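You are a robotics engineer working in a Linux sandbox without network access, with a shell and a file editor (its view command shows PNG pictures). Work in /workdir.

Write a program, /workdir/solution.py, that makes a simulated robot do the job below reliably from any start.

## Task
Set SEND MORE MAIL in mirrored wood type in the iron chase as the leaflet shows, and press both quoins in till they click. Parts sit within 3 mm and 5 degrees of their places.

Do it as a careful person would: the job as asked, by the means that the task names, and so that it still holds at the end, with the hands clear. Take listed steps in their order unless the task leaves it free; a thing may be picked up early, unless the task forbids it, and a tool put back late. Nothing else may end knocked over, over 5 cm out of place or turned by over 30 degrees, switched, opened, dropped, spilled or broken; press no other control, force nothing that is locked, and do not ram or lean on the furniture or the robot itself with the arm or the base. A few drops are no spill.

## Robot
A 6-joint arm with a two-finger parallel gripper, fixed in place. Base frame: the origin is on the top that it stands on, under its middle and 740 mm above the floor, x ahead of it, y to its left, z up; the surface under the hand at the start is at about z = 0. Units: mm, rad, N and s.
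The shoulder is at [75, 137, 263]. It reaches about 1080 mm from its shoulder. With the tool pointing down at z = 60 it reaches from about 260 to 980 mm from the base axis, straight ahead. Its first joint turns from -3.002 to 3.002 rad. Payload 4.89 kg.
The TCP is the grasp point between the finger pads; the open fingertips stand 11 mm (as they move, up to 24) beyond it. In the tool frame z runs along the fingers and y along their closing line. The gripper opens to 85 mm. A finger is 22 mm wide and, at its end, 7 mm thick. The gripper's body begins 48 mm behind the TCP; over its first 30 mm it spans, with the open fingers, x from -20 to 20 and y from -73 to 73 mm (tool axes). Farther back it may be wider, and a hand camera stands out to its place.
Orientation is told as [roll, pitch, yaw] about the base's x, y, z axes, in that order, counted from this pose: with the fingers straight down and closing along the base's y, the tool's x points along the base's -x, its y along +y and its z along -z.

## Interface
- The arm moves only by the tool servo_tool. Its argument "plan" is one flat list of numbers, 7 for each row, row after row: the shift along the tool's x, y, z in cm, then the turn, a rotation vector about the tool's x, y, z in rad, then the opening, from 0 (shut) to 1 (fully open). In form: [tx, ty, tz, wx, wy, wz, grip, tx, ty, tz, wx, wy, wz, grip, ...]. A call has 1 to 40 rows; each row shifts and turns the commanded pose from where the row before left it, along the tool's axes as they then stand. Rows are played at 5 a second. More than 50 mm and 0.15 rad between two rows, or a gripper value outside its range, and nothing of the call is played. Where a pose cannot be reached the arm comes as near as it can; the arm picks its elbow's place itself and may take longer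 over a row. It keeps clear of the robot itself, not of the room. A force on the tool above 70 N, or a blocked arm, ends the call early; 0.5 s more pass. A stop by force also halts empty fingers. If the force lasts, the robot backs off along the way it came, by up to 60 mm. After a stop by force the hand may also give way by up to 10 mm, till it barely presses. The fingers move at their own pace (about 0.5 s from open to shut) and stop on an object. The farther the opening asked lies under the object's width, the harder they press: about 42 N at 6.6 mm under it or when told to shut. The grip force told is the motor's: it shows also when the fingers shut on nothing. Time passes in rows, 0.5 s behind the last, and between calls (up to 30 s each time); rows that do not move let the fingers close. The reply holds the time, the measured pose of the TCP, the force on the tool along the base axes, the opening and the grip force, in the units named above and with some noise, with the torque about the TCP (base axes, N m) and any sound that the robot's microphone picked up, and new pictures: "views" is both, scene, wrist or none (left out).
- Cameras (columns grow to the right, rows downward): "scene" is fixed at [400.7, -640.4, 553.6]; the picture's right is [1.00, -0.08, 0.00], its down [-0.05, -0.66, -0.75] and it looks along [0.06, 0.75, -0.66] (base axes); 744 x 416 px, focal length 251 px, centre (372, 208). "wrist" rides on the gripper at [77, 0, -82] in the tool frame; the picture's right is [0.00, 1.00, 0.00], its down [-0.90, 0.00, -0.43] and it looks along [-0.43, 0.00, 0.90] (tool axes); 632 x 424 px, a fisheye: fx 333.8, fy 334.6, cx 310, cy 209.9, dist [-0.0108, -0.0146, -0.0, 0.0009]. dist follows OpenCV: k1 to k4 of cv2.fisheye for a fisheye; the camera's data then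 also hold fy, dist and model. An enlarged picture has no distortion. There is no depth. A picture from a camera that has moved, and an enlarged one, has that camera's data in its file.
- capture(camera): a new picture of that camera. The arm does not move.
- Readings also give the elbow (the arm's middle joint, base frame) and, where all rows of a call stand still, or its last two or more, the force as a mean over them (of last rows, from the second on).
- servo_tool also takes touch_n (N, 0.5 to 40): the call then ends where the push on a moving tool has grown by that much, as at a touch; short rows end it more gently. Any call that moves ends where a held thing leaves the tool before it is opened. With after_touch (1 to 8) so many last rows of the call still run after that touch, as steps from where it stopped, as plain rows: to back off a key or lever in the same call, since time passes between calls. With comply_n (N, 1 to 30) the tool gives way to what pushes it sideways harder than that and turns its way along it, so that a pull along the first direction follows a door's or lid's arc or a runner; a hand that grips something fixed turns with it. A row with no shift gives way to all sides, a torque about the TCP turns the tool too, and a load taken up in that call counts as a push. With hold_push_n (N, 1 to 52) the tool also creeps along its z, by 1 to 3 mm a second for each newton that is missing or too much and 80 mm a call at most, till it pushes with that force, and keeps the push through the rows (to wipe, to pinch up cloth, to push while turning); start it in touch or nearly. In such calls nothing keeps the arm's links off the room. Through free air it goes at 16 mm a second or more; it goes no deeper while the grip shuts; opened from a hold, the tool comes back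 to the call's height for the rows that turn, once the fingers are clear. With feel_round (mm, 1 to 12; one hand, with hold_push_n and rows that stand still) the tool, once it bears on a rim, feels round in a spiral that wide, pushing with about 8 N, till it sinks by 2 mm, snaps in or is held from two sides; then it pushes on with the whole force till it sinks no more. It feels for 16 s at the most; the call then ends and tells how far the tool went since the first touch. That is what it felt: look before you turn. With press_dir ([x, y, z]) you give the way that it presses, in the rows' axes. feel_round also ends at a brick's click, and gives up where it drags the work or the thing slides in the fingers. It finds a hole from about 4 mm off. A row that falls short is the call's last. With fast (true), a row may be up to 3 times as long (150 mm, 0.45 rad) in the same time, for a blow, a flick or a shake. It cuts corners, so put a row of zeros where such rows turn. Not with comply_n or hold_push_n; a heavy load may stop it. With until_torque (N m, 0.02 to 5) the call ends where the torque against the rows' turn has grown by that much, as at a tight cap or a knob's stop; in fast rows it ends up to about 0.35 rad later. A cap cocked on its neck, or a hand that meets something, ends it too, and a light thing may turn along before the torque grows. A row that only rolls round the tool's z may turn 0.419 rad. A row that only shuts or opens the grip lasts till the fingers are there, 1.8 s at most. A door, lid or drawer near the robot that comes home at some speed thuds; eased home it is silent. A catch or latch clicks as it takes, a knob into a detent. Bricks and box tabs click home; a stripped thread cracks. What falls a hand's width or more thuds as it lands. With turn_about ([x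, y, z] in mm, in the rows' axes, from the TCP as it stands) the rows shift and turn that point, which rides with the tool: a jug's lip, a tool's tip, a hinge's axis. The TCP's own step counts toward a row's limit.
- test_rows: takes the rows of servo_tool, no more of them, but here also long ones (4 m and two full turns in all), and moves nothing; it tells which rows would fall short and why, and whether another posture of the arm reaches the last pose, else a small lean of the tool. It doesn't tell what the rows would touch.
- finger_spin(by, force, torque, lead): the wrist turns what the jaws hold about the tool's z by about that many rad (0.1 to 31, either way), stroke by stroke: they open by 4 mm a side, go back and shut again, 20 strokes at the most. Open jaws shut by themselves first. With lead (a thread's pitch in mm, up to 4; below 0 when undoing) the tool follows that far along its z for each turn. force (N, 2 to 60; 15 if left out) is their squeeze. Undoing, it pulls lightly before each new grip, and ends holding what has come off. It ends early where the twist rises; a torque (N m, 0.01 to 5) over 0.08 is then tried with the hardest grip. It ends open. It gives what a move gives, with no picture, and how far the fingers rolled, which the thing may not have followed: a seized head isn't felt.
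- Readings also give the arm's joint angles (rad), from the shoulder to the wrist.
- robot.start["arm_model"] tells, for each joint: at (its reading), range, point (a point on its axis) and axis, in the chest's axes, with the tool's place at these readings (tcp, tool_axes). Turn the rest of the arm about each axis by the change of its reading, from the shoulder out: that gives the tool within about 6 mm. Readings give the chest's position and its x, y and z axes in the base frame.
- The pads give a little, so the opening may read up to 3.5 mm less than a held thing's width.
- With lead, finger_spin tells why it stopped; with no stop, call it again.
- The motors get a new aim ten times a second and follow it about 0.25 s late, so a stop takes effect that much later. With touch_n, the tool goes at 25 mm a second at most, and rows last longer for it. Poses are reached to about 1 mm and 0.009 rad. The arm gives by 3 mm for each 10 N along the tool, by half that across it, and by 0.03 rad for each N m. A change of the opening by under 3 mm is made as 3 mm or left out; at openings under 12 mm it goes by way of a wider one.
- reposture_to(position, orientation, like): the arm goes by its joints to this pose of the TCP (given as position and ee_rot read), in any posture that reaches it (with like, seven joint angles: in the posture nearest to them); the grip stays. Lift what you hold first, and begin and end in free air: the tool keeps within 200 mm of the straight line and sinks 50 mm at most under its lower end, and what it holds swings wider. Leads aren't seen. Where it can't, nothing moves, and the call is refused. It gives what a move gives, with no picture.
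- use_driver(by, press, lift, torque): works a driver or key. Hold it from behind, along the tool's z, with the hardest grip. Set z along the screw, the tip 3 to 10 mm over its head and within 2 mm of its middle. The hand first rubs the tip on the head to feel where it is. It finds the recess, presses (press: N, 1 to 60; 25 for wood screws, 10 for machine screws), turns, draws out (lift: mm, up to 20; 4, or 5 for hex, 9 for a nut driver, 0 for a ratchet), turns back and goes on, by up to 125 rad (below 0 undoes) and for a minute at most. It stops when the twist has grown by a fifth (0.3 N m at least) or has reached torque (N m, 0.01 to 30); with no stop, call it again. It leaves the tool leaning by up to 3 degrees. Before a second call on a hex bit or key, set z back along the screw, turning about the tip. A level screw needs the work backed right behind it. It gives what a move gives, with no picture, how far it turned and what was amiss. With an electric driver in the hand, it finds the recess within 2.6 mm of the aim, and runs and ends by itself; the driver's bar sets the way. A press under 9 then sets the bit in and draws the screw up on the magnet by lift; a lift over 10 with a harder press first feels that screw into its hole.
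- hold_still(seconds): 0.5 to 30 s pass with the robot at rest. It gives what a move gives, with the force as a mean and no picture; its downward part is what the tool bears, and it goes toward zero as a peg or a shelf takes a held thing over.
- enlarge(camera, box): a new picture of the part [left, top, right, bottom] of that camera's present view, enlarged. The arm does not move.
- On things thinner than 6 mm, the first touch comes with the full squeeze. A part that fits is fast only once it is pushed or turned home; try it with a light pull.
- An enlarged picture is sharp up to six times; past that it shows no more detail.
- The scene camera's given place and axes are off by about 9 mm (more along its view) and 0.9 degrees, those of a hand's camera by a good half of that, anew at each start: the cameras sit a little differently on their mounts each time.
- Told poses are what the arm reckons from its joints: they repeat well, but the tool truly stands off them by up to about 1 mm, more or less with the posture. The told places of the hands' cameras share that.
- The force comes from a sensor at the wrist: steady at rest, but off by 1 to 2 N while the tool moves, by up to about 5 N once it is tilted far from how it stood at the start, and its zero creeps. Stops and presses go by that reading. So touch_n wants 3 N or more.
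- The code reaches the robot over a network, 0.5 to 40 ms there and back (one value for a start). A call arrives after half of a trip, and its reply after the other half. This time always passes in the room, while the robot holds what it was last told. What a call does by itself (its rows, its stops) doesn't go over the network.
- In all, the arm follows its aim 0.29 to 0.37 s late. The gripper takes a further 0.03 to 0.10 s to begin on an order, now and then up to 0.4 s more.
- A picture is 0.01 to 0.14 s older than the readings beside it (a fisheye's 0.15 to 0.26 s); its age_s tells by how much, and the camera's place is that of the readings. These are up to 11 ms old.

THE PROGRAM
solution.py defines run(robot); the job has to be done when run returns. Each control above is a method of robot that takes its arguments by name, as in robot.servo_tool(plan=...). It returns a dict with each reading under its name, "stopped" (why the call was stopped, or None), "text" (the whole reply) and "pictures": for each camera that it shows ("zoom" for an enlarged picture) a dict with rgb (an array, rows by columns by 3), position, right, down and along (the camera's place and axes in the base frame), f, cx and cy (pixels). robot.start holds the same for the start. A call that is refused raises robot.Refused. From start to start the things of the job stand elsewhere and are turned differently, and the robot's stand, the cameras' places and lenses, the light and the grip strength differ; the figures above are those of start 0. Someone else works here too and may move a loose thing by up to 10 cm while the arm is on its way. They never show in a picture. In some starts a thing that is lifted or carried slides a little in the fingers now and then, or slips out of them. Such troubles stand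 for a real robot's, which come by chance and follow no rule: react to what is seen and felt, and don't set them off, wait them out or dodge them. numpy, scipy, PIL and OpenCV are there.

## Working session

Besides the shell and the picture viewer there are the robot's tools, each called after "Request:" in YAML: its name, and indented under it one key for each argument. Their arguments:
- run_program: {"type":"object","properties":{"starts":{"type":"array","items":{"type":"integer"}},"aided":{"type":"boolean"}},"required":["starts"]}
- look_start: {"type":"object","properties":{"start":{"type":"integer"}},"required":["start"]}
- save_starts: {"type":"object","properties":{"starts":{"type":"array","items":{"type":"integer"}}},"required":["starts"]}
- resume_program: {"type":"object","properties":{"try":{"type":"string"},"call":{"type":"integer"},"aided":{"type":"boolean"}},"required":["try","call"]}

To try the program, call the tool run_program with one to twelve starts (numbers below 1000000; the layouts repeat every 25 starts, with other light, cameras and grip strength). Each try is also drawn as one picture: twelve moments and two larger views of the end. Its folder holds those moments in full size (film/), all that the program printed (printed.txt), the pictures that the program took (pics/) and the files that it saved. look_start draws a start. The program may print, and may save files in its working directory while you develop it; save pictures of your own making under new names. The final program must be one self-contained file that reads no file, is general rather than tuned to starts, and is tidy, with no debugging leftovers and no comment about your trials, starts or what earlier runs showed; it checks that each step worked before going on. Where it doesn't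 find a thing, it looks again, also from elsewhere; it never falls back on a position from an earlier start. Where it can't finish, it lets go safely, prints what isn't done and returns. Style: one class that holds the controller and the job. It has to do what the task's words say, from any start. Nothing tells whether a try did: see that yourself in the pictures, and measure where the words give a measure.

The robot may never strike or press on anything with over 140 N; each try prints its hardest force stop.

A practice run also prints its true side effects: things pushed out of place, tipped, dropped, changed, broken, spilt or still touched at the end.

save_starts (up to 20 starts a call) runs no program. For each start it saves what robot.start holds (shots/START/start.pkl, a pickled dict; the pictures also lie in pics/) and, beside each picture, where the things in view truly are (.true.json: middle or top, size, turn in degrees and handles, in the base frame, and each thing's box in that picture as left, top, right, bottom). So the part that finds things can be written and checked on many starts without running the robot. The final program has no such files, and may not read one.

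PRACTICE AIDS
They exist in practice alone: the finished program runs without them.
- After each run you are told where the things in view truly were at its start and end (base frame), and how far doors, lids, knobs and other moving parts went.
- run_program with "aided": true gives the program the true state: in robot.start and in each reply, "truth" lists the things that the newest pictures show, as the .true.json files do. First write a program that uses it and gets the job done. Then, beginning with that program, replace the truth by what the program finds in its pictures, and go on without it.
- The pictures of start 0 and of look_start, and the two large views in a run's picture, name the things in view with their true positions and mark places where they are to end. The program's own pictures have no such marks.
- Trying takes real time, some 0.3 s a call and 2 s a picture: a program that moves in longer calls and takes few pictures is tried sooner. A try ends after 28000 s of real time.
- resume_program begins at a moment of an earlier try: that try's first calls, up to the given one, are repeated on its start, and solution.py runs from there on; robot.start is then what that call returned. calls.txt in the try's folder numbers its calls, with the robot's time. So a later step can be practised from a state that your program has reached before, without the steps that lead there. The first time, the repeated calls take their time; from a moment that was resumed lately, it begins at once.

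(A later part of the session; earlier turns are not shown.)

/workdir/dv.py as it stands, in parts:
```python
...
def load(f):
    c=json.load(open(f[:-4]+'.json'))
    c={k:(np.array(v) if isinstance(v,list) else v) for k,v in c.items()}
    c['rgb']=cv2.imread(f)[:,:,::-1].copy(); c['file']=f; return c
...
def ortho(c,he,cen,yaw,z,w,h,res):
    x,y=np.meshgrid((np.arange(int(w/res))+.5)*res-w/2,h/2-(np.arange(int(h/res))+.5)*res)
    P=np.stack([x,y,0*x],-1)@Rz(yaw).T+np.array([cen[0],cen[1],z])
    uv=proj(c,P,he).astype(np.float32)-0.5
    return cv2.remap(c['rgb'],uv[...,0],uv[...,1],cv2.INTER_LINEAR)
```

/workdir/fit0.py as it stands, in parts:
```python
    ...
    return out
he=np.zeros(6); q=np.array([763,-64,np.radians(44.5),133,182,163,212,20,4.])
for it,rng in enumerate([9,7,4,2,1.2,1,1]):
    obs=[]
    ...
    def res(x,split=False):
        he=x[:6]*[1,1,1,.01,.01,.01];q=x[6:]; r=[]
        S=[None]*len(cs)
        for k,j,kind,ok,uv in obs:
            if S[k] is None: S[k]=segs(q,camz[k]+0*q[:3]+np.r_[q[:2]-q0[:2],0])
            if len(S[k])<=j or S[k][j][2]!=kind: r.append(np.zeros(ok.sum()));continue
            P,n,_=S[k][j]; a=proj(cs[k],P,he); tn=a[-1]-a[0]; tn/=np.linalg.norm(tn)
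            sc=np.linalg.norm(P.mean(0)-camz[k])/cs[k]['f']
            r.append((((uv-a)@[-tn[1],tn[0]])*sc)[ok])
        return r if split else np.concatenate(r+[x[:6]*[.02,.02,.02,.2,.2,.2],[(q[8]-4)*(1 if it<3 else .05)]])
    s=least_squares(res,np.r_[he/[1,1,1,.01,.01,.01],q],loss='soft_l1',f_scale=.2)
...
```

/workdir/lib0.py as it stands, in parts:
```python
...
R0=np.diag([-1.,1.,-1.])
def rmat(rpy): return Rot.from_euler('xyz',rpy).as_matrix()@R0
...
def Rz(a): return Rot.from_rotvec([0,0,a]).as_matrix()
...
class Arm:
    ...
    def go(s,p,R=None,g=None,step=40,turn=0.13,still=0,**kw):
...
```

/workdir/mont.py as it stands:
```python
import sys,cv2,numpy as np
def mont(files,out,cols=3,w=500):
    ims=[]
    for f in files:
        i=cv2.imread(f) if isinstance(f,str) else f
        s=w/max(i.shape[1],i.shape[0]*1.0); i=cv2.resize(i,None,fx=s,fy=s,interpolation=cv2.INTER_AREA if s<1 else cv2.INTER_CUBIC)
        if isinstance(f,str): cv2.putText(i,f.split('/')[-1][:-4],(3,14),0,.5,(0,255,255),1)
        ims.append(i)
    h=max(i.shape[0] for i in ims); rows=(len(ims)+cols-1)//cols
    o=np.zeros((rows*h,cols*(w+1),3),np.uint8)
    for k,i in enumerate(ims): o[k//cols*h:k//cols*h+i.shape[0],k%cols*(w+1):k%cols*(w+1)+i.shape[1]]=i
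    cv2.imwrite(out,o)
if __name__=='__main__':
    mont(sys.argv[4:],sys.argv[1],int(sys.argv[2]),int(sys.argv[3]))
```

```bash
cd /workdir; sed -i 's/(1 if it<3 else .05)/30/; s/q=np.array(\[763,-64,np.radians(44.5),133,182,163,212,20,4.\])/q=np.array([761.6,-73.7,np.radians(45),135,180,166,208,18,4.])/; s/enumerate(\[9,7,4,2,1.2,1,1\])/enumerate([7,5,4,2,1.2,1,1,1,1,1])/' fit0.py; sed -i '1a np.set_printoptions(suppress=True,linewidth=200)' fit0.py; python3 fit0.py
cat lib0.py > solution.py; cat >> solution.py <<'E'
def run(robot):
    a=Arm(robot)
    a.go([456,90,420])
    C=np.array([761.6,-73.7,0.]); Y=Rz(np.radians(45))
    a.go([760,-64,400])
    R=Rz(np.radians(-45))@R0
    a.go(C+[0,0,100],R,views='wrist')
    for g in (0.7,0.5,0.3,0.15,0):
        r=a.go(a.p,g=g,still=4,views='wrist')
    robot.enlarge(camera='wrist',box=[220,240,400,420])
    def touch(p,z0,z1,**k):
        a.go([p[0],p[1],z0])
        r=a.go([p[0],p[1],z1],step=2,touch_n=4)
        print('   touch',r['position'],r['text'].split('\n')[0])
        r=robot.hold_still(seconds=0.5); print('   still',r['position'],r['ft_force'])
        a.go([p[0],p[1],z0+15])
    touch(C,45,15)
    touch(C+Y@[0,-97,0],60,15)
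    touch(C+Y@[0,-140,0],55,10)
    for g in (0.2,0.35,0.52,1.0):
        a.go(C+[0,0,50],g=g,still=3)
        touch(C,36,5)
    # walls
    a.go(C+[0,0,50],g=0,still=3)
    for d,h in (([1,0,0],60),([-1,0,0],60),([0,1,0],79),([0,-1,0],79)):
        d=Y@d
        a.go(C+d*(h-8)+[0,0,34])
        r=a.go(C+d*(h+10)+[0,0,34],step=1,touch_n=4)
        print(r['text'])
        r=robot.hold_still(seconds=0.5); print('   wall',np.round(Y.T@(r['position']-C),2),np.round(Y.T@r['ft_force'],1))
        for k in range(3):
            a.go(a.p+d*0.7,still=2); r=a.last; print('   wall',np.round(Y.T@(r['position']-C),2),np.round(Y.T@r['ft_force'],1))
        a.go(a.p-d*8)
E
```

```text
(632, 632, 3) 554.5 312.0 444.7
(632, 632, 3) 624.3 339.9 455.0
(632, 632, 3) 722.5 317.1 423.7
(632, 632, 3) 722.5 314.5 424.8
(632, 632, 3) 846.0 315.8 454.0
(632, 632, 3) 547.9 317.1 431.7
(632, 632, 3) 477.9 312.4 400.0
(632, 632, 3) 543.7 315.8 435.6
(632, 632, 3) 615.9 317.1 240.3
[  6.75   3.66   0.82   1.07  -1.91  -7.22 762.56 -73.93   0.85 135.94 180.51 164.21 204.62  19.55   4.  ] 48.861038326467906 1.6977922172069473
[  2.08   5.57   9.67   2.15  -0.12 -10.79 763.2  -74.06   0.89 132.14 174.05 160.7  197.27  17.46   4.  ] 51.172511026561885 0.8291715252724274
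[ -0.08   5.13  10.51   1.95   0.65 -10.7  763.29 -74.27   0.89 131.95 173.51 160.01 196.14  17.68   4.  ] 51.24327098278122 1.2373636278423612
[ -0.12   4.75  10.7    1.84   0.66 -11.28 763.58 -74.13   0.9  132.07 173.32 160.08 195.43  17.51   4.  ] 51.562496663550604 0.7077389179814183
[ -0.09   5.03  10.55   1.91   0.66 -11.39 763.57 -74.12   0.9  132.21 173.37 160.1  195.23  17.72   4.  ] 51.60904196368637 0.4602355411795913
[ -0.23   5.12  10.49   1.93   0.73 -11.47 763.59 -74.11   0.9  132.14 173.37 160.06 195.14  17.81   4.  ] 51.63664043904816 0.38238889059175296
[ -0.26   5.14  10.56   1.94   0.75 -11.51 763.6  -74.09   0.9  132.03 173.3  159.97 194.96  17.89   4.  ] 51.628003184305335 0.376547802083791
[ -0.3    5.1   10.57   1.92   0.76 -11.5  763.6  -74.09   0.9  132.   173.28 159.95 194.89  17.95   4.  ] 51.60510985073666 0.3822460390547221
[ -0.34   5.05  10.56   1.9    0.77 -11.49 763.59 -74.09   0.9  132.01 173.27 159.94 194.85  17.98   4.  ] 51.59061189745406 0.3910330986161557
[ -0.47   5.03  10.56   1.88   0.82 -11.5  763.6  -74.08   0.9  132.02 173.24 159.93 194.79  18.01   4.  ] 51.59249125502425 0.3893978140231508

 0 ot:0.15 ib:-0.81 ot:-0.22 ib:-0.08 it2:0.11 ot:0.10 ib:0.24 it2:0.15 ot:0.19 
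 1 ot:-0.45 ib:-0.11 it2:0.40 ot:0.21 ot:0.71 ib:0.07 it2:-0.15 it:0.31 
 2 ot:-0.12 ib:0.03 it2:0.24 ob:0.41 it:-0.55 ot:-0.22 ib:0.20 it2:-0.60 ot:-0.08 ib:-0.26 it2:0.12 
 3 ob:0.03 it:0.27 ot:-0.05 ib:-0.12 it2:-0.09 ot:-0.25 ib:-0.41 it2:-0.21 ot:0.08 ib:0.14 it2:-0.05 
 4 ot:0.01 ib:-0.66 it2:0.84 ot:-0.61 ib:0.03 it2:0.09 it:0.47 ot:-0.05 ib:0.56 it2:0.08 
 5 ot:-0.07 ib:-0.39 it2:-0.24 ot:-0.07 ib:0.16 it2:0.18 ot:0.58 ib:-0.35 ot:0.04 ib:0.20 it2:-0.08 
 6 ot:0.51 ot:-0.20 ib:-0.07 it2:0.28 ot:0.06 ib:0.05 it2:0.37 ot:-0.05 ib:0.00 it2:0.05 
 7 ot:-0.26 ib:-0.10 it2:0.07 ot:-0.72 ib:-0.01 it2:0.15 ot:-0.23 ib:0.43 it2:-0.35 ot:0.13 
 8 ot:-0.20 ib:-0.01 it2:-0.04 ot:0.10 ib:0.33 ot:0.13 ib:-0.12 it2:-0.06 ob:-0.24 it:-0.44 
```

Request:
run_program:
  starts: [0]

```text
start 0: the program ran to its end; ended at 99 s after 70 calls; force stops 0; side effects: none; picture: runs/007_start0/film.png
truly, at the start (base frame, mm): side furniture strip middle [917.0, -63.0, 8.0], turned 36.0 degrees; letter s block middle [747.0, -319.0, 12.0], turned -57.0 degrees; letter e block middle [719.0, -251.0, 12.0], turned -12.0 degrees; letter n block middle [663.0, -217.0, 12.0], turned 105.0 degrees; letter d block middle [506.0, -429.0, 12.0], turned -88.0 degrees; thin reglet strip middle [961.0, 187.0, 4.0], turned -137.0 degrees; letter m block middle [616.0, -515.0, 12.0], turned 96.0 degrees; letter o block middle [903.0, -315.0, 12.0], turned 99.0 degrees; letter r block middle [533.0, -157.0, 12.0], turned -2.0 degrees; letter e block middle [896.0, -187.0, 12.0], turned -109.0 degrees; thin reglet strip middle [1081.0, -171.0, 4.0], turned 13.0 degrees; letter m block middle [583.0, -370.0, 12.0], turned 27.0 degrees; letter a block middle [381.0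, -135.0, 12.0], turned 86.0 degrees; letter i block middle [611.0, -259.0, 12.0], turned 25.0 degrees; letter l block middle [819.0, -283.0, 12.0], turned 33.0 degrees; blank spacer middle [826.0, 119.0, 8.0], turned 146.0 degrees
truly, at the end (base frame, mm): side furniture strip middle [917.0, -63.0, 8.0], turned 36.0 degrees; letter s block middle [747.0, -319.0, 12.0], turned -57.0 degrees; letter e block middle [719.0, -251.0, 12.0], turned -12.0 degrees; letter n block middle [663.0, -217.0, 12.0], turned 105.0 degrees; letter d block middle [506.0, -429.0, 12.0], turned -88.0 degrees; letter m block middle [616.0, -515.0, 12.0], turned 96.0 degrees; letter o block middle [903.0, -315.0, 12.0], turned 99.0 degrees; letter r block middle [533.0, -157.0, 12.0], turned -2.0 degrees; letter e block middle [896.0, -187.0, 12.0], turned -109.0 degrees; thin reglet strip middle [1081.0, -171.0, 4.0], turned 13.0 degrees; letter m block middle [583.0, -370.0, 12.0], turned 27.0 degrees; letter a block middle [381.0, -135.0, 12.0], turned 86.0 degrees; letter i block middle [611.0, -259.0, 12.0], turned 25.0 degrees; letter l block middle [819.0, -283.0, 12.0], turned 33.0 degrees; blank spacer middle [826.0, 119.0, 8.0], turned 146.0 degrees; foot furniture strip middle [943.0, 65.0, 8.0], turned -51.0 degrees
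about the tool's z of: [2.443, -3.491]
chest position: [0.2, -0.1, 263.0]
chest axes: [[1.0, 0.0, 0.0], [0.0, 1.0, 0.0], [0.0, 0.0, 1.0]]
stopped in row 7: the force on the tool changed by as much as was asked; the commanded pose now lies on the row's line, as far along as the tool got
   wall [7.000e-02 7.446e+01 3.360e+01] [-0.7 -0.4  0.2]
go [708.5 -20.5  33.6] err [ 0.5 -0.5  0. ] [0. 0. 0.] F [0.3, -0.8, -0.2] op 0.0 33.9 t 84.5 None
   wall [7.000e-02 7.446e+01 3.360e+01] [-0.4 -0.8 -0.2]
go [708.  -20.   33.6] err [ 0.9 -1.   0.1] [-0.003 -0.003 -0.   ] F [3.1, -3.4, 0.0] op 0.0 33.6 t 85.7 None
   wall [-0.   74.53 33.7 ] [-0.2 -4.6  0. ]
go [707.5 -19.5  33.6] err [ 1.4 -1.5  0.1] [-0.003 -0.003 -0.   ] F [3.0, -3.2, -0.1] op 0.0 34.0 t 87.0 None
   wall [-0.   74.53 33.7 ] [-0.1 -4.4 -0.1]
go [713.2 -25.2  33.6] err [ 0.1 -0.2  0.2] [-0.    -0.001  0.   ] F [-0.1, 0.1, 0.1] op 0.0 33.9 t 87.9 None
go [ 811.8 -123.9   34. ] err [-0.1 -0.1  0.2] [0.001 0.004 0.   ] F [-0.3, -0.2, 0.0] op 0.0 34.1 t 89.3 None
go [ 824.5 -136.6   34. ] err [-4.5  4.   0.8] [ 0.001  0.001 -0.   ] F [-0.9, 0.7, -0.2] op 0.0 33.5 t 93.2 stopped in row 17: the force on the tool changed by as much as was asked; the commanded pose now lies on the row's line, as far along as the tool got
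time: 93.2
position: [820.0, -132.6, 34.8]
ee_rot: [-0.002, 0.0, -0.789]
ft_force: [-0.9, 0.7, -0.2]
torque: [-0.01, -0.04, -0.02]
opening: 0.0
gripper_force: 33.5
joint angles: [-0.346, 0.949, 0.0, 1.26, 2.21, 1.573, 0.442]
elbow: [387.1, -111.2, 510.9]
joints allow a turn about the tool's z of: [2.618, -3.491]
chest position: [0.2, -0.1, 263.0]
chest axes: [[1.0, 0.0, 0.0], [0.0, 1.0, 0.0], [0.0, 0.0, 1.0]]
stopped in row 17: the force on the tool changed by as much as was asked; the commanded pose now lies on the row's line, as far along as the tool got
   wall [ -0.35 -82.94  34.8 ] [ 0.1  0.8 -0.1]
go [ 820.5 -133.1   34.8] err [-0.3  0.7 -0.1] [0.001 0.002 0.   ] F [-2.9, 0.8, 0.3] op 0.0 34.2 t 95.5 None
   wall [-7.000e-02 -8.294e+01  3.470e+01] [-1.5  2.6  0.3]
go [ 821.  -133.6   34.8] err [-0.7  1.2 -0.1] [0.001 0.002 0.   ] F [-3.5, 2.9, 0.9] op 0.0 33.9 t 96.7 None
   wall [ -0.   -83.01  34.7 ] [-0.4  4.5  0.9]
go [ 821.5 -134.1   34.8] err [-1.2  1.7 -0.1] [0.001 0.002 0.   ] F [-3.7, 2.6, 0.9] op 0.0 33.5 t 98.0 None
   wall [ -0.   -83.01  34.7 ] [-0.8  4.5  0.9]
go [ 815.8 -128.4   34.8] err [ 0.3  0.4 -0.6] [-0.001 -0.001  0.   ] F [0.4, 0.0, 0.5] op 0.0 34.3 t 98.9 None
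```

```bash
cd /workdir; grep -E "touch|still|wall|op .* t (1?[0-9]|2[0-9])\.[0-9] " runs/007_start0/printed.txt | cut -c1-150; python3 mont.py v/a.png 3 520 runs/007_start0/pics/00[3-9]_wrist.png  runs/007_start0/pics/*zoom.png
```

```text
go [456  90 420] err [-0.9  0.1  0.2] [ 0.    -0.002  0.   ] F [0.0, -0.3, 0.0] op 85.2 0.1 t 1.1 None
go [760 -64 400] err [0.4 0.1 0.3] [0.    0.002 0.   ] F [-0.4, 0.2, 0.5] op 85.2 0.0 t 3.5 None
go [761.6 -73.7 100. ] err [-0.6  0.1  0.2] [-0.002  0.002  0.   ] F [-0.1, 0.0, 0.9] op 85.2 0.1 t 5.8 None
go [761.6 -73.7 100. ] err [-0.7  0.2  0.1] [-0.002  0.002  0.002] F [-0.2, 0.2, 1.1] op 60.0 0.0 t 7.7 None
go [761.6 -73.7 100. ] err [-0.7  0.2  0. ] [-0.002  0.002  0.002] F [0.0, 0.1, 0.7] op 42.0 0.1 t 9.6 None
go [761.6 -73.7 100. ] err [-0.7  0.1  0. ] [-0.002  0.002  0.002] F [-0.1, 0.4, 1.0] op 25.2 0.2 t 11.4 None
go [761.6 -73.7 100. ] err [-0.7  0.1 -0.1] [-0.002  0.002  0.002] F [-0.3, 0.2, 0.8] op 13.2 0.0 t 13.5 None
go [761.6 -73.7 100. ] err [-0.7  0.1 -0.1] [-0.002  0.002  0.002] F [-0.2, 0.2, 0.9] op 0.0 31.3 t 15.4 None
go [761.6 -73.7  45. ] err [-0.6  0.5  0.3] [-0.002  0.005  0.002] F [0.1, 0.1, 0.5] op 0.0 32.0 t 16.5 None
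go [761.6 -73.7  15. ] err [-0.5  0.  15. ] [-0.002  0.002  0.002] F [-0.2, 0.3, 1.2] op 0.0 31.7 t 19.1 stopped in row 10: the force on the tool chan
   touch [761.1, -73.7, 30.0] time: 19.1
   still [761.1, -73.7, 30.1] [-0.1, 0.0, 0.8]
go [761.6 -73.7  60. ] err [-0.1  0.2 -0.5] [0. 0. 0.] F [0.2, -0.4, -0.1] op 0.0 31.6 t 20.9 None
go [ 830.2 -142.3   60. ] err [-0.3 -0.4 -0.1] [ 0.002  0.002 -0.001] F [-0.4, 0.3, 0.2] op 0.0 32.0 t 22.2 None
go [ 830.2 -142.3   15. ] err [-0.1 -0.5 31.1] [-0.001  0.001 -0.001] F [0.3, -0.5, 1.2] op 0.0 31.8 t 24.7 stopped in row 10: the force on the tool c
   touch [830.1, -142.8, 46.1] time: 24.7
   still [830.2, -142.8, 46.1] [-0.2, -0.3, 0.8]
go [ 830.2 -142.3   75. ] err [ 0.   0.5 -0.2] [0. 0. 0.] F [-0.2, 0.0, 0.0] op 0.0 32.0 t 26.6 None
go [ 860.6 -172.7   55. ] err [-0.2  0.3  0. ] [ 0.001  0.001 -0.   ] F [-0.3, -0.2, 0.6] op 0.0 31.8 t 27.7 None
   touch [860.4, -172.2, 23.9] time: 31.8
   still [860.4, -172.2, 24.0] [-0.1, 0.0, 1.1]
   touch [762.0, -73.4, 30.2] time: 38.4
   still [762.1, -73.4, 30.2] [0.0, 0.2, 0.7]
   touch [761.0, -73.7, 29.6] time: 44.4
   still [761.1, -73.7, 29.6] [-0.2, -0.5, 0.6]
   touch [762.0, -73.9, 28.0] time: 50.4
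   still [762.0, -73.8, 28.1] [-0.2, 0.1, 0.9]
   touch [761.8, -74.0, 16.8] time: 57.8
   still [761.8, -74.0, 16.8] [-0.3, 0.1, 1.2]
   wall [46.81  0.28 34.2 ] [-1.3 -0.4  0.8]
   wall [46.88  0.35 34.2 ] [-4.7  1.   1.8]
   wall [46.88  0.35 34.2 ] [-5.2  1.1  1.8]
   wall [46.88  0.35 34.3 ] [-9.5  2.3  2.2]
   wall [-60.03  -0.64  33.5 ] [ 0.1 -0.3  0.5]
   wall [-60.03  -0.64  33.5 ] [ 0.4 -0.4  0.3]
   wall [-60.1   -0.28  33.5 ] [ 4.5 -0.2  0.4]
   wall [-60.1   -0.28  33.6 ] [ 6.5  0.3 -0.1]
   wall [7.000e-02 7.446e+01 3.360e+01] [-0.7 -0.4  0.2]
   wall [7.000e-02 7.446e+01 3.360e+01] [-0.4 -0.8 -0.2]
   wall [-0.   74.53 33.7 ] [-0.2 -4.6  0. ]
   wall [-0.   74.53 33.7 ] [-0.1 -4.4 -0.1]
   wall [ -0.35 -82.94  34.8 ] [ 0.1  0.8 -0.1]
   wall [-7.000e-02 -8.294e+01  3.470e+01] [-1.5  2.6  0.3]
   wall [ -0.   -83.01  34.7 ] [-0.4  4.5  0.9]
   wall [ -0.   -83.01  34.7 ] [-0.8  4.5  0.9]
```

View /workdir/v/a.png

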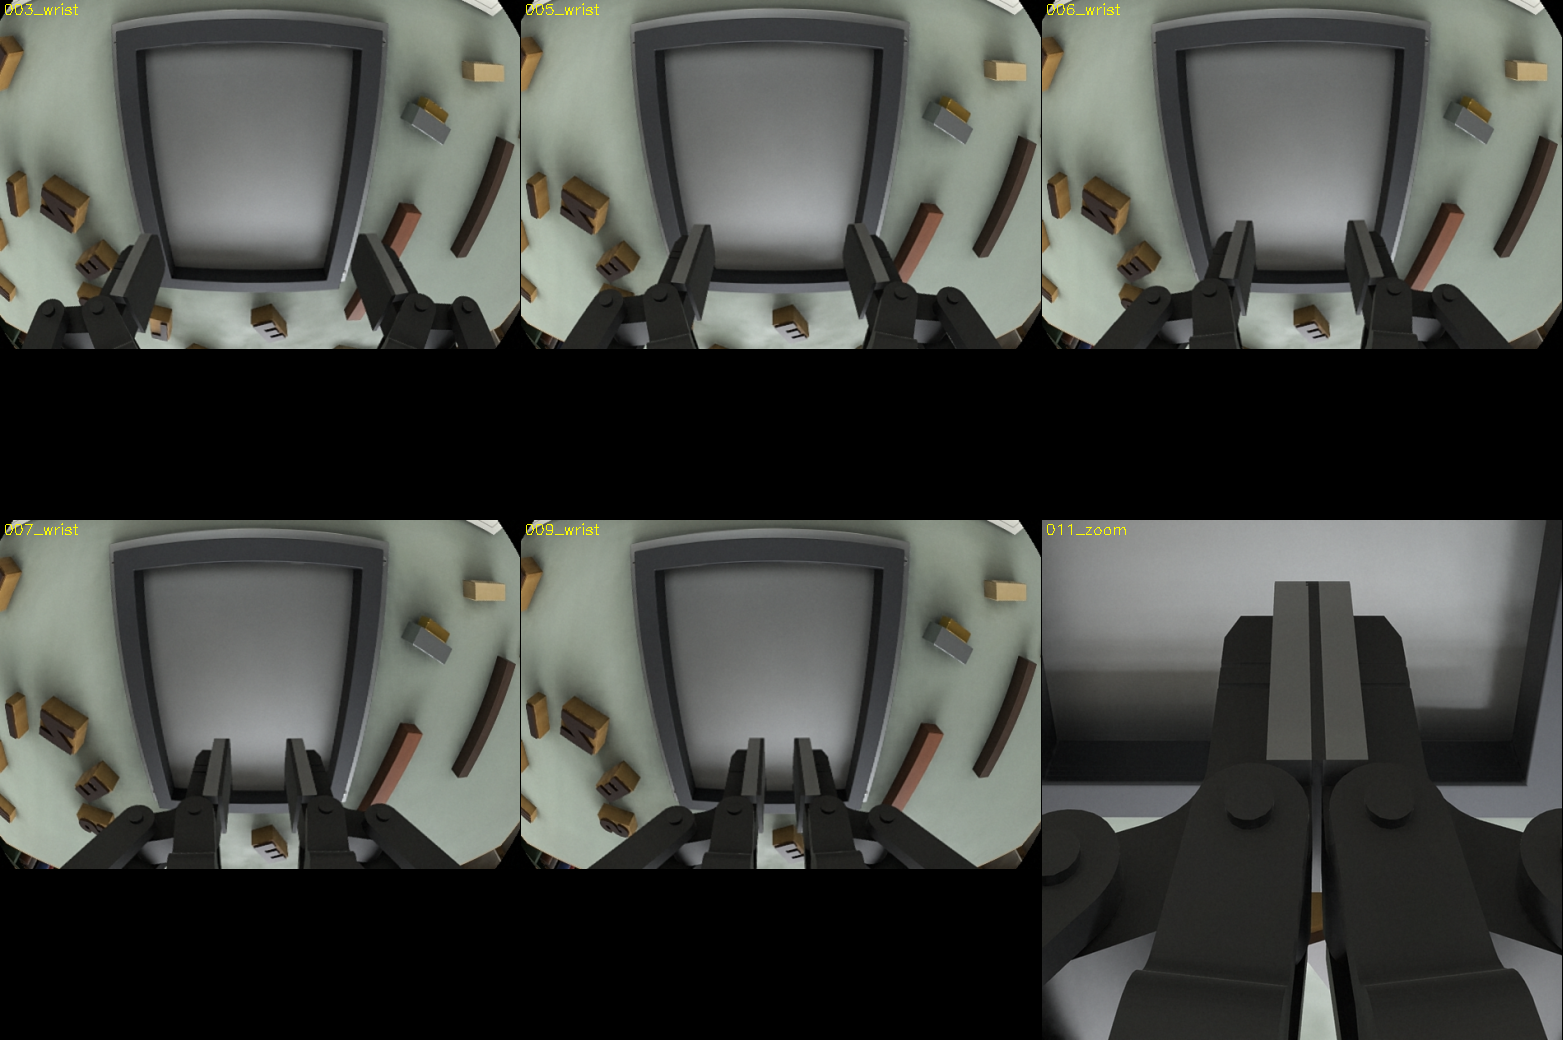

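```bash
cd /workdir; sed -i 's/q=np.array(\[761.6,-73.7,np.radians(45),135,180,166,208,18,4.\])/q=np.array([759.9,-81.3,np.radians(45),133,179.5,161,208,22,6.])/; s/(q\[8\]-4)/(q[8]-6)/; s/\[7,5,4,2,1.2,1,1,1,1,1\]/[7,5,4,2,1.2,1,1]/' fit0.py; python3 fit0.py | tail -14
cat lib0.py > solution.py; cat >> solution.py <<'E'
def run(robot):
    a=Arm(robot)
    a.go([456,90,420])
    C=np.array([759.9,-81.3,0.]); Y=Rz(np.radians(45))
    a.go([760,-64,400])
    R=Rz(np.radians(-45))@R0
    a.go(C+[0,0,60],R,g=0,still=4)
    for g in (0,0.35):
      a.go(C+[0,0,60],R,g=g,still=4)
      for dep in (1.5,3,4.5,6,8,10,12,15):
        o=[]
        for sg in (1,-1):
            d=Y@[sg,0,0]; z=[0,0,46-dep]
            a.go(C+d*(48-g*42)+z)
            r=a.go(C+d*(70-g*42)+z,step=2,touch_n=3)
            o.append((Y.T@(r['position']-C)).round(2))
            a.go(a.p-d*8)
        print('PROF',g,r['opening'],dep,o,o[0][0]-o[1][0])
    # fine positioning
    a.go(C+[0,0,60],still=2)
    rng=np.random.default_rng(0)
    for k in range(6):
        T=C+[0,0,70]+rng.uniform(-30,30,3); RT=Rz(np.radians(-45+rng.uniform(-30,30)))@R0
        a.go(T,RT)
        for j in range(4):
            e=a.last['position']-T; w=Rot.from_matrix(rmat(a.last['ee_rot'])@RT.T).as_rotvec()
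            print('FINE',k,j,e.round(2),(w*1000).round(1))
            a.go(a.p-e,Rot.from_rotvec(-w).as_matrix()@a.R)
    for k in range(12):
        a.go(a.p+[0.25,0,0]); print('STEP',a.p.round(2),a.last['position'],a.last['ee_rot'],a.last['joint angles'])
E
```

```text
[ -2.05  -3.57   5.     0.71   0.41  -0.02 760.88 -82.06   0.79 132.45 179.44 159.52 206.18  21.4    6.  ] 45.081340597531906 0.13385220125790595
[ -2.04  -3.56   5.04   0.71   0.41  -0.01 760.88 -82.06   0.79 132.43 179.43 159.49 206.15  21.4    6.  ] 45.08039094915385 0.13578549112060972
[ -2.05  -3.59   5.03   0.7    0.41  -0.01 760.87 -82.06   0.79 132.43 179.42 159.5  206.16  21.39   6.  ] 45.07842791439514 0.13316999028156296
[ -2.04  -3.59   5.02   0.7    0.41  -0.01 760.87 -82.05   0.79 132.44 179.42 159.51 206.16  21.39   6.  ] 45.07647801049174 0.1340044834402028

 0 ot:-0.39 ot:-0.16 ib:-0.05 it2:0.02 ot:-0.22 ib:-0.04 it2:0.31 ot:-0.50 
 1 ot:-0.05 ib:-0.10 it2:0.00 ot:0.05 ib:-0.29 ot:-0.24 ib:-0.04 it2:0.24 it:-0.72 
 2 ot:0.11 ib:0.04 it2:0.28 ob:0.17 it:-0.13 ot:0.86 ib:0.30 it2:0.53 ot:0.22 ib:0.46 it2:0.63 
 3 ob:-0.09 it:0.28 ot:-0.11 ib:0.13 it2:0.02 ot:0.71 ib:-0.10 it2:0.26 ot:-0.13 ib:0.06 it2:0.21 
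 4 ot:0.16 ib:0.21 it2:-0.10 ot:0.11 ib:-0.03 it2:0.37 ot:-0.73 it:-0.42 ot:0.00 ib:-0.04 it2:0.50 
 5 ot:0.11 ib:-0.00 it2:0.03 ot:-0.11 ib:-0.10 it2:0.16 ot:-1.04 ib:-0.59 ot:-0.06 ib:-0.18 it2:0.50 
 6 ot:-0.10 ot:-0.15 ib:0.02 it2:-0.09 ot:-0.46 ib:-0.09 it2:0.43 ot:-0.12 ib:-0.03 it2:0.32 
 7 ot:-0.02 ib:-0.06 it2:-0.03 ot:-0.05 ib:-0.09 it2:0.23 ib:0.17 it2:0.55 ot:-0.38 
 8 ot:-0.00 ib:-0.05 it2:-0.03 ot:-0.03 ib:-0.10 it2:0.29 ot:-0.06 ib:-0.02 it2:0.62 ob:-0.02 it:-0.19 
```

Request:
run_program:
  starts: [0]

```text
start 0: the program ran to its end; ended at 191 s after 144 calls; force stops 0; side effects: none; picture: runs/008_start0/film.png
truly, at the start (base frame, mm): side furniture strip middle [917.0, -63.0, 8.0], turned 36.0 degrees; letter s block middle [747.0, -319.0, 12.0], turned -57.0 degrees; letter e block middle [719.0, -251.0, 12.0], turned -12.0 degrees; letter n block middle [663.0, -217.0, 12.0], turned 105.0 degrees; letter d block middle [506.0, -429.0, 12.0], turned -88.0 degrees; thin reglet strip middle [961.0, 187.0, 4.0], turned -137.0 degrees; letter m block middle [616.0, -515.0, 12.0], turned 96.0 degrees; letter o block middle [903.0, -315.0, 12.0], turned 99.0 degrees; letter r block middle [533.0, -157.0, 12.0], turned -2.0 degrees; letter e block middle [896.0, -187.0, 12.0], turned -109.0 degrees; thin reglet strip middle [1081.0, -171.0, 4.0], turned 13.0 degrees; letter m block middle [583.0, -370.0, 12.0], turned 27.0 degrees; letter a block middle [381.0, -135.0, 12.0], turned 86.0 degrees; letter i block middle [611.0, -259.0, 12.0], turned 25.0 degrees; letter l block middle [819.0, -283.0, 12.0], turned 33.0 degrees; blank spacer middle [826.0, 119.0, 8.0], turned 146.0 degrees
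truly, at the end (base frame, mm): side furniture strip middle [917.0, -63.0, 8.0], turned 36.0 degrees; letter s block middle [747.0, -319.0, 12.0], turned -57.0 degrees; letter e block middle [719.0, -251.0, 12.0], turned -12.0 degrees; letter n block middle [663.0, -217.0, 12.0], turned 105.0 degrees; letter d block middle [506.0, -429.0, 12.0], turned -88.0 degrees; thin reglet strip middle [961.0, 187.0, 4.0], turned -137.0 degrees; letter m block middle [616.0, -515.0, 12.0], turned 96.0 degrees; letter o block middle [903.0, -315.0, 12.0], turned 99.0 degrees; letter r block middle [533.0, -157.0, 12.0], turned -2.0 degrees; letter e block middle [896.0, -187.0, 12.0], turned -109.0 degrees; thin reglet strip middle [1081.0, -171.0, 4.0], turned 13.0 degrees; letter m block middle [583.0, -370.0, 12.0], turned 27.0 degrees; letter a block middle [381.0, -135.0, 12.0], turned 86.0 degrees; letter i block middle [611.0, -259.0, 12.0], turned 25.0 degrees; letter l block middle [819.0, -283.0, 12.0], turned 33.0 degrees; blank spacer middle [826.0, 119.0, 8.0], turned 146.0 degrees
.8  -103.32   80.79] [732.2, -103.8, 80.8] [-0.003, 0.005, -0.63] [-0.351, 0.709, 0.0, 1.593, 2.297, 1.573, 0.279]
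go [ 733.  -103.3   80.8] err [-0.8 -0.5  0. ] [-0.002  0.     0.006] F [0.0, -0.1, 0.4] op 30.0 0.0 t 183.3 None
STEP [ 733.05 -103.32   80.79] [732.2, -103.8, 80.8] [-0.003, 0.005, -0.63] [-0.351, 0.709, 0.0, 1.593, 2.297, 1.573, 0.279]
go [ 733.3 -103.3   80.8] err [-1.1 -0.5  0. ] [-0.002  0.     0.006] F [-0.2, -0.1, 0.1] op 30.0 0.0 t 184.2 None
STEP [ 733.3  -103.32   80.79] [732.2, -103.8, 80.8] [-0.003, 0.005, -0.63] [-0.351, 0.709, 0.0, 1.593, 2.297, 1.573, 0.279]
go [ 733.5 -103.3   80.8] err [-0.2 -0.8  0.1] [-0.002  0.     0.006] F [0.1, -0.2, 0.2] op 30.0 0.1 t 185.0 None
STEP [ 733.55 -103.32   80.79] [733.3, -104.1, 80.9] [-0.003, 0.005, -0.63] [-0.351, 0.71, 0.0, 1.59, 2.295, 1.573, 0.281]
go [ 733.8 -103.3   80.8] err [-0.5 -0.9  0.1] [-0.002  0.     0.006] F [-0.1, -0.1, 0.2] op 30.0 0.2 t 185.9 None
STEP [ 733.8  -103.32   80.79] [733.3, -104.2, 80.9] [-0.003, 0.005, -0.63] [-0.351, 0.71, 0.0, 1.59, 2.295, 1.573, 0.279]
go [ 734.  -103.3   80.8] err [-0.7 -0.9  0.1] [-0.002  0.     0.006] F [-0.3, 0.1, 0.2] op 30.0 0.1 t 186.8 None
STEP [ 734.05 -103.32   80.79] [733.3, -104.2, 80.9] [-0.003, 0.005, -0.63] [-0.351, 0.71, 0.0, 1.59, 2.295, 1.573, 0.279]
go [ 734.3 -103.3   80.8] err [-1.  -0.9  0.1] [-0.002  0.     0.006] F [-0.3, -0.1, 0.3] op 30.0 0.1 t 187.6 None
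STEP [ 734.3  -103.32   80.79] [733.3, -104.2, 80.9] [-0.003, 0.005, -0.63] [-0.351, 0.71, 0.0, 1.59, 2.295, 1.573, 0.279]
go [ 734.5 -103.3   80.8] err [-1.2 -0.9  0.1] [-0.002  0.     0.006] F [-0.1, -0.2, 0.5] op 30.0 0.0 t 188.5 None
STEP [ 734.55 -103.32   80.79] [733.3, -104.2, 80.9] [-0.003, 0.005, -0.63] [-0.351, 0.71, 0.0, 1.59, 2.295, 1.573, 0.279]
go [ 734.8 -103.3   80.8] err [-0.6 -1.   0. ] [-0.002  0.     0.006] F [-0.1, -0.1, 0.3] op 30.0 0.0 t 189.4 None
STEP [ 734.8  -103.32   80.79] [734.2, -104.3, 80.8] [-0.003, 0.005, -0.63] [-0.351, 0.714, 0.0, 1.587, 2.293, 1.573, 0.281]
go [ 735.  -103.3   80.8] err [-0.8 -1.   0. ] [-0.002  0.     0.006] F [0.3, -0.2, 0.4] op 30.0 0.0 t 190.2 None
STEP [ 735.05 -103.32   80.79] [734.2, -104.3, 80.8] [-0.003, 0.005, -0.63] [-0.351, 0.712, 0.0, 1.587, 2.293, 1.573, 0.281]
go [ 735.3 -103.3   80.8] err [-1.1 -1.   0. ] [-0.002  0.     0.006] F [0.0, -0.2, 0.4] op 30.0 0.0 t 191.1 None
STEP [ 735.3  -103.32   80.79] [734.2, -104.3, 80.8] [-0.003, 0.005, -0.63] [-0.351, 0.712, 0.0, 1.587, 2.293, 1.573, 0.281]
```

```bash
cd /workdir; grep -E "PROF|FINE" runs/008_start0/printed.txt | cut -c1-170
```

```text
PROF 0 0.0 1.5 [array([59.89,  0.21, 44.1 ]), array([-60.46,  -0.35,  44.6 ])] 120.35
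PROF 0 0.0 3 [array([59.89,  0.35, 42.4 ]), array([-60.17,   0.21,  43.3 ])] 120.06
PROF 0 0.0 4.5 [array([60.03, -0.07, 41.1 ]), array([-60.17,  -0.21,  41.4 ])] 120.2
PROF 0 0.0 6 [array([59.89, -0.64, 40.5 ]), array([-55.3 ,   0.99,  39.  ])] 115.19
PROF 0 0.0 8 [array([54.94, -0.49, 38.5 ]), array([-55.01,   0.14,  38.2 ])] 109.94999999999999
PROF 0 0.0 10 [array([53.39, -0.64, 35.3 ]), array([-53.88,   0.99,  35.8 ])] 107.27000000000001
PROF 0 0.0 12 [array([53.46, -0.57, 34.  ]), array([-53.6 ,   0.14,  34.  ])] 107.06
PROF 0 0.0 15 [array([53.67, -0.92, 30.7 ]), array([-53.6 ,   0.57,  31.3 ])] 107.27000000000001
PROF 0.35 30.0 1.5 [array([55.3 ,  0.42, 44.6 ]), array([-48.22,   0.57,  44.3 ])] 103.52
PROF 0.35 29.5 3 [array([46.32,  0.21, 42.8 ]), array([-44.9 ,   0.49,  42.4 ])] 91.22
PROF 0.35 30.0 4.5 [array([44.48, -0.92, 42.  ]), array([-45.68,   0.42,  41.4 ])] 90.16
PROF 0.35 29.5 6 [array([44.83, -0.28, 39.8 ]), array([-44.62,   0.21,  39.9 ])] 89.44999999999999
PROF 0.35 29.5 8 [array([39.1 ,  0.21, 38.2 ]), array([-39.88,  -0.57,  38.3 ])] 78.98
PROF 0.35 29.5 10 [array([38.04,  0.42, 35.2 ]), array([-38.61,  -0.42,  35.7 ])] 76.65
PROF 0.35 29.5 12 [array([37.55,  0.35, 33.8 ]), array([-37.69,  -0.35,  33.6 ])] 75.24
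PROF 0.35 29.5 15 [array([37.76,  0.28, 31.1 ]), array([-37.76,  -0.57,  31.5 ])] 75.52
FINE 0 0 [-0.02 -0.09 -0.26] [1.9 0.6 3.7]
FINE 0 1 [-0.62  0.51 -0.16] [ 0.6 -1.9  3.7]
FINE 0 2 [ 0.38  0.21 -0.16] [ 0.5 -1.9 -5.3]
FINE 0 3 [ 0.18 -0.99  0.54] [ 0.5 -1.9 -5.3]
FINE 1 0 [-0.5   0.13  0.1 ] [-3.4  2.1 -0.9]
FINE 1 1 [-0.4   0.13  0.3 ] [ 5.8 -0.  -0.9]
FINE 1 2 [ 0.9   0.13 -0.5 ] [-1.7  1.   8.1]
FINE 1 3 [-0.3   0.03  0.3 ] [-1.7  1.  -0.9]
FINE 2 0 [-0.42  0.2   0.05] [-1.9 -0.5  2.1]
FINE 2 1 [-0.52  0.2  -0.25] [-2.5  1.4  4.1]
FINE 2 2 [ 0.78 -0.   -0.55] [ 7.   0.8 -4.9]
FINE 2 3 [-0.52 -0.9   0.65] [-2.5  1.4 -3.9]
FINE 3 0 [-0.24 -0.22  0.02] [0.9 2.7 5.1]
FINE 3 1 [-0.44 -0.42 -0.28] [-0.9  1.8 -3.9]
FINE 3 2 [ 0.16  0.68 -0.18] [-0.1 -6.7  3.1]
FINE 3 3 [ 0.46 -0.42  0.52] [-0.4  3.1  1.1]
FINE 4 0 [-0.69  0.11 -0.18] [-2.8  0.2 -0.6]
FINE 4 1 [ 0.41  0.01 -0.28] [-1.3  1.5 -0.6]
FINE 4 2 [0.41 0.11 0.82] [ 7.  -0.6 -0.7]
FINE 4 3 [-0.49  0.01 -0.18] [-1.3  1.5  7.4]
FINE 5 0 [-0.2  -0.16 -0.04] [-0.2 -3.6  1.3]
FINE 5 1 [-0.2  -0.06 -0.24] [0.5 5.8 1.3]
FINE 5 2 [-0.1  -0.16 -0.14] [-0.7 -4.4  1.3]
FINE 5 3 [-0.2  -0.16 -0.14] [-2.4 -3.2  1.3]
```

```bash
cd /workdir
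python3 -c "
import cv2,numpy as np
im=cv2.imread('runs/005_start0/pics/005_zoom.png')[::-1,::-1]
src=np.float32([[143,369],[477,373],[459,796],[132,794]])/2+[140,0]
S=5
dst=np.float32([[0,0],[133,0],[133,180],[0,180]])*S+150
H=cv2.getPerspectiveTransform(src.astype(np.float32),dst)
o=cv2.warpPerspective(im,H,(133*S+300,180*S+300),flags=cv2.INTER_CUBIC)
g=o.astype(float).mean(2)
from scipy.signal import find_peaks
def pk(v): 
    p,_=find_peaks(-v,prominence=12); return np.round((p-150)/S,1)
print('x@quoin',pk(g[150+171*S-8:150+171*S+8].mean(0)))
print('x@row1 top',pk(g[150+1*S:150+2*S].mean(0)))
print('x@row3',pk(g[150+140*S:150+141*S].mean(0)))
print('x@reg',pk(g[150+45*S:150+48*S].mean(0)))
print('y@side',pk(g[:,150+5*S:150+10*S].mean(1)))
print('y@spacer',pk(g[:,150+19*S:150+20*S].mean(1)))
print('y@quoin',pk(g[:,150+24*S:150+28*S].mean(1)))
cv2.imwrite('v/a.png',cv2.resize(o,None,fx=.7,fy=.7,interpolation=cv2.INTER_AREA))
"
cat > q.py <<'E'
from dv import *
from mont import mont
he=np.array([-2.04,-3.59,5.02,.007,.0041,0])
fs=sorted(glob.glob('runs/006_start0/pics/*.png'))
ims=[]
for f in ['007_zoom','010_zoom','028_zoom','031_zoom','035_zoom','037_zoom']:
    c=load(f'runs/006_start0/pics/{f}.png')
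    o=ortho(c,he,[822,45],np.radians(0),17,60,60,.15)
    for k in range(0,400,67): cv2.line(o,(k,0),(k,10),(255,0,0));cv2.line(o,(0,k),(10,k),(255,0,0))
    ims.append(o[:,:,::-1]); print(c['position'])
mont(ims,'v/b.png',3,400)
E
python3 q.py
```

```text
x@quoin [-26.6 -14.6  -1.2  14.2  20.2  44.6  50.6  80.8  86.6  89.4 111.2 117.2
 132.8 146.6 158.6]
x@row1 top [-26.4 -14.6  -0.8  16.4  45.4  48.   57.4  78.   80.4  84.  104.8 119.4
 132.4 146.2 158.4]
x@row3 [-26.6 -14.6  -0.8  16.4  33.2  53.2  62.6  66.2  74.8  92.6  96.8 105.4
 116.8 123.  132.6 146.4 158.6]
x@reg [-26.6 -14.6  -0.8  17.2 132.4 146.4 158.4]
y@side [-22.  -14.2  -0.4 144.  161.  180.  193.6 201.6]
y@spacer [-22.2 -14.4  -0.6  19.6  41.8  50.6  54.6  75.6  89.   92.8 101.6 134.4
 144.4 161.2 168.8 179.8 193.6 201.4]
y@quoin [-22.2 -14.4  -0.6   7.   28.6  41.8  50.6  60.   64.   74.4  82.4  92.8
 101.6 144.4 161.2 164.4 176.6 179.8 193.6 201.4]
[726.6  36.4 302.2]
[839.2  10.9 302.2]
[810.4  65.3 150.2]
[826.7 141.3 149.8]
[827.4 -12.5 149.5]
[894.3  26.7 149.5]
```

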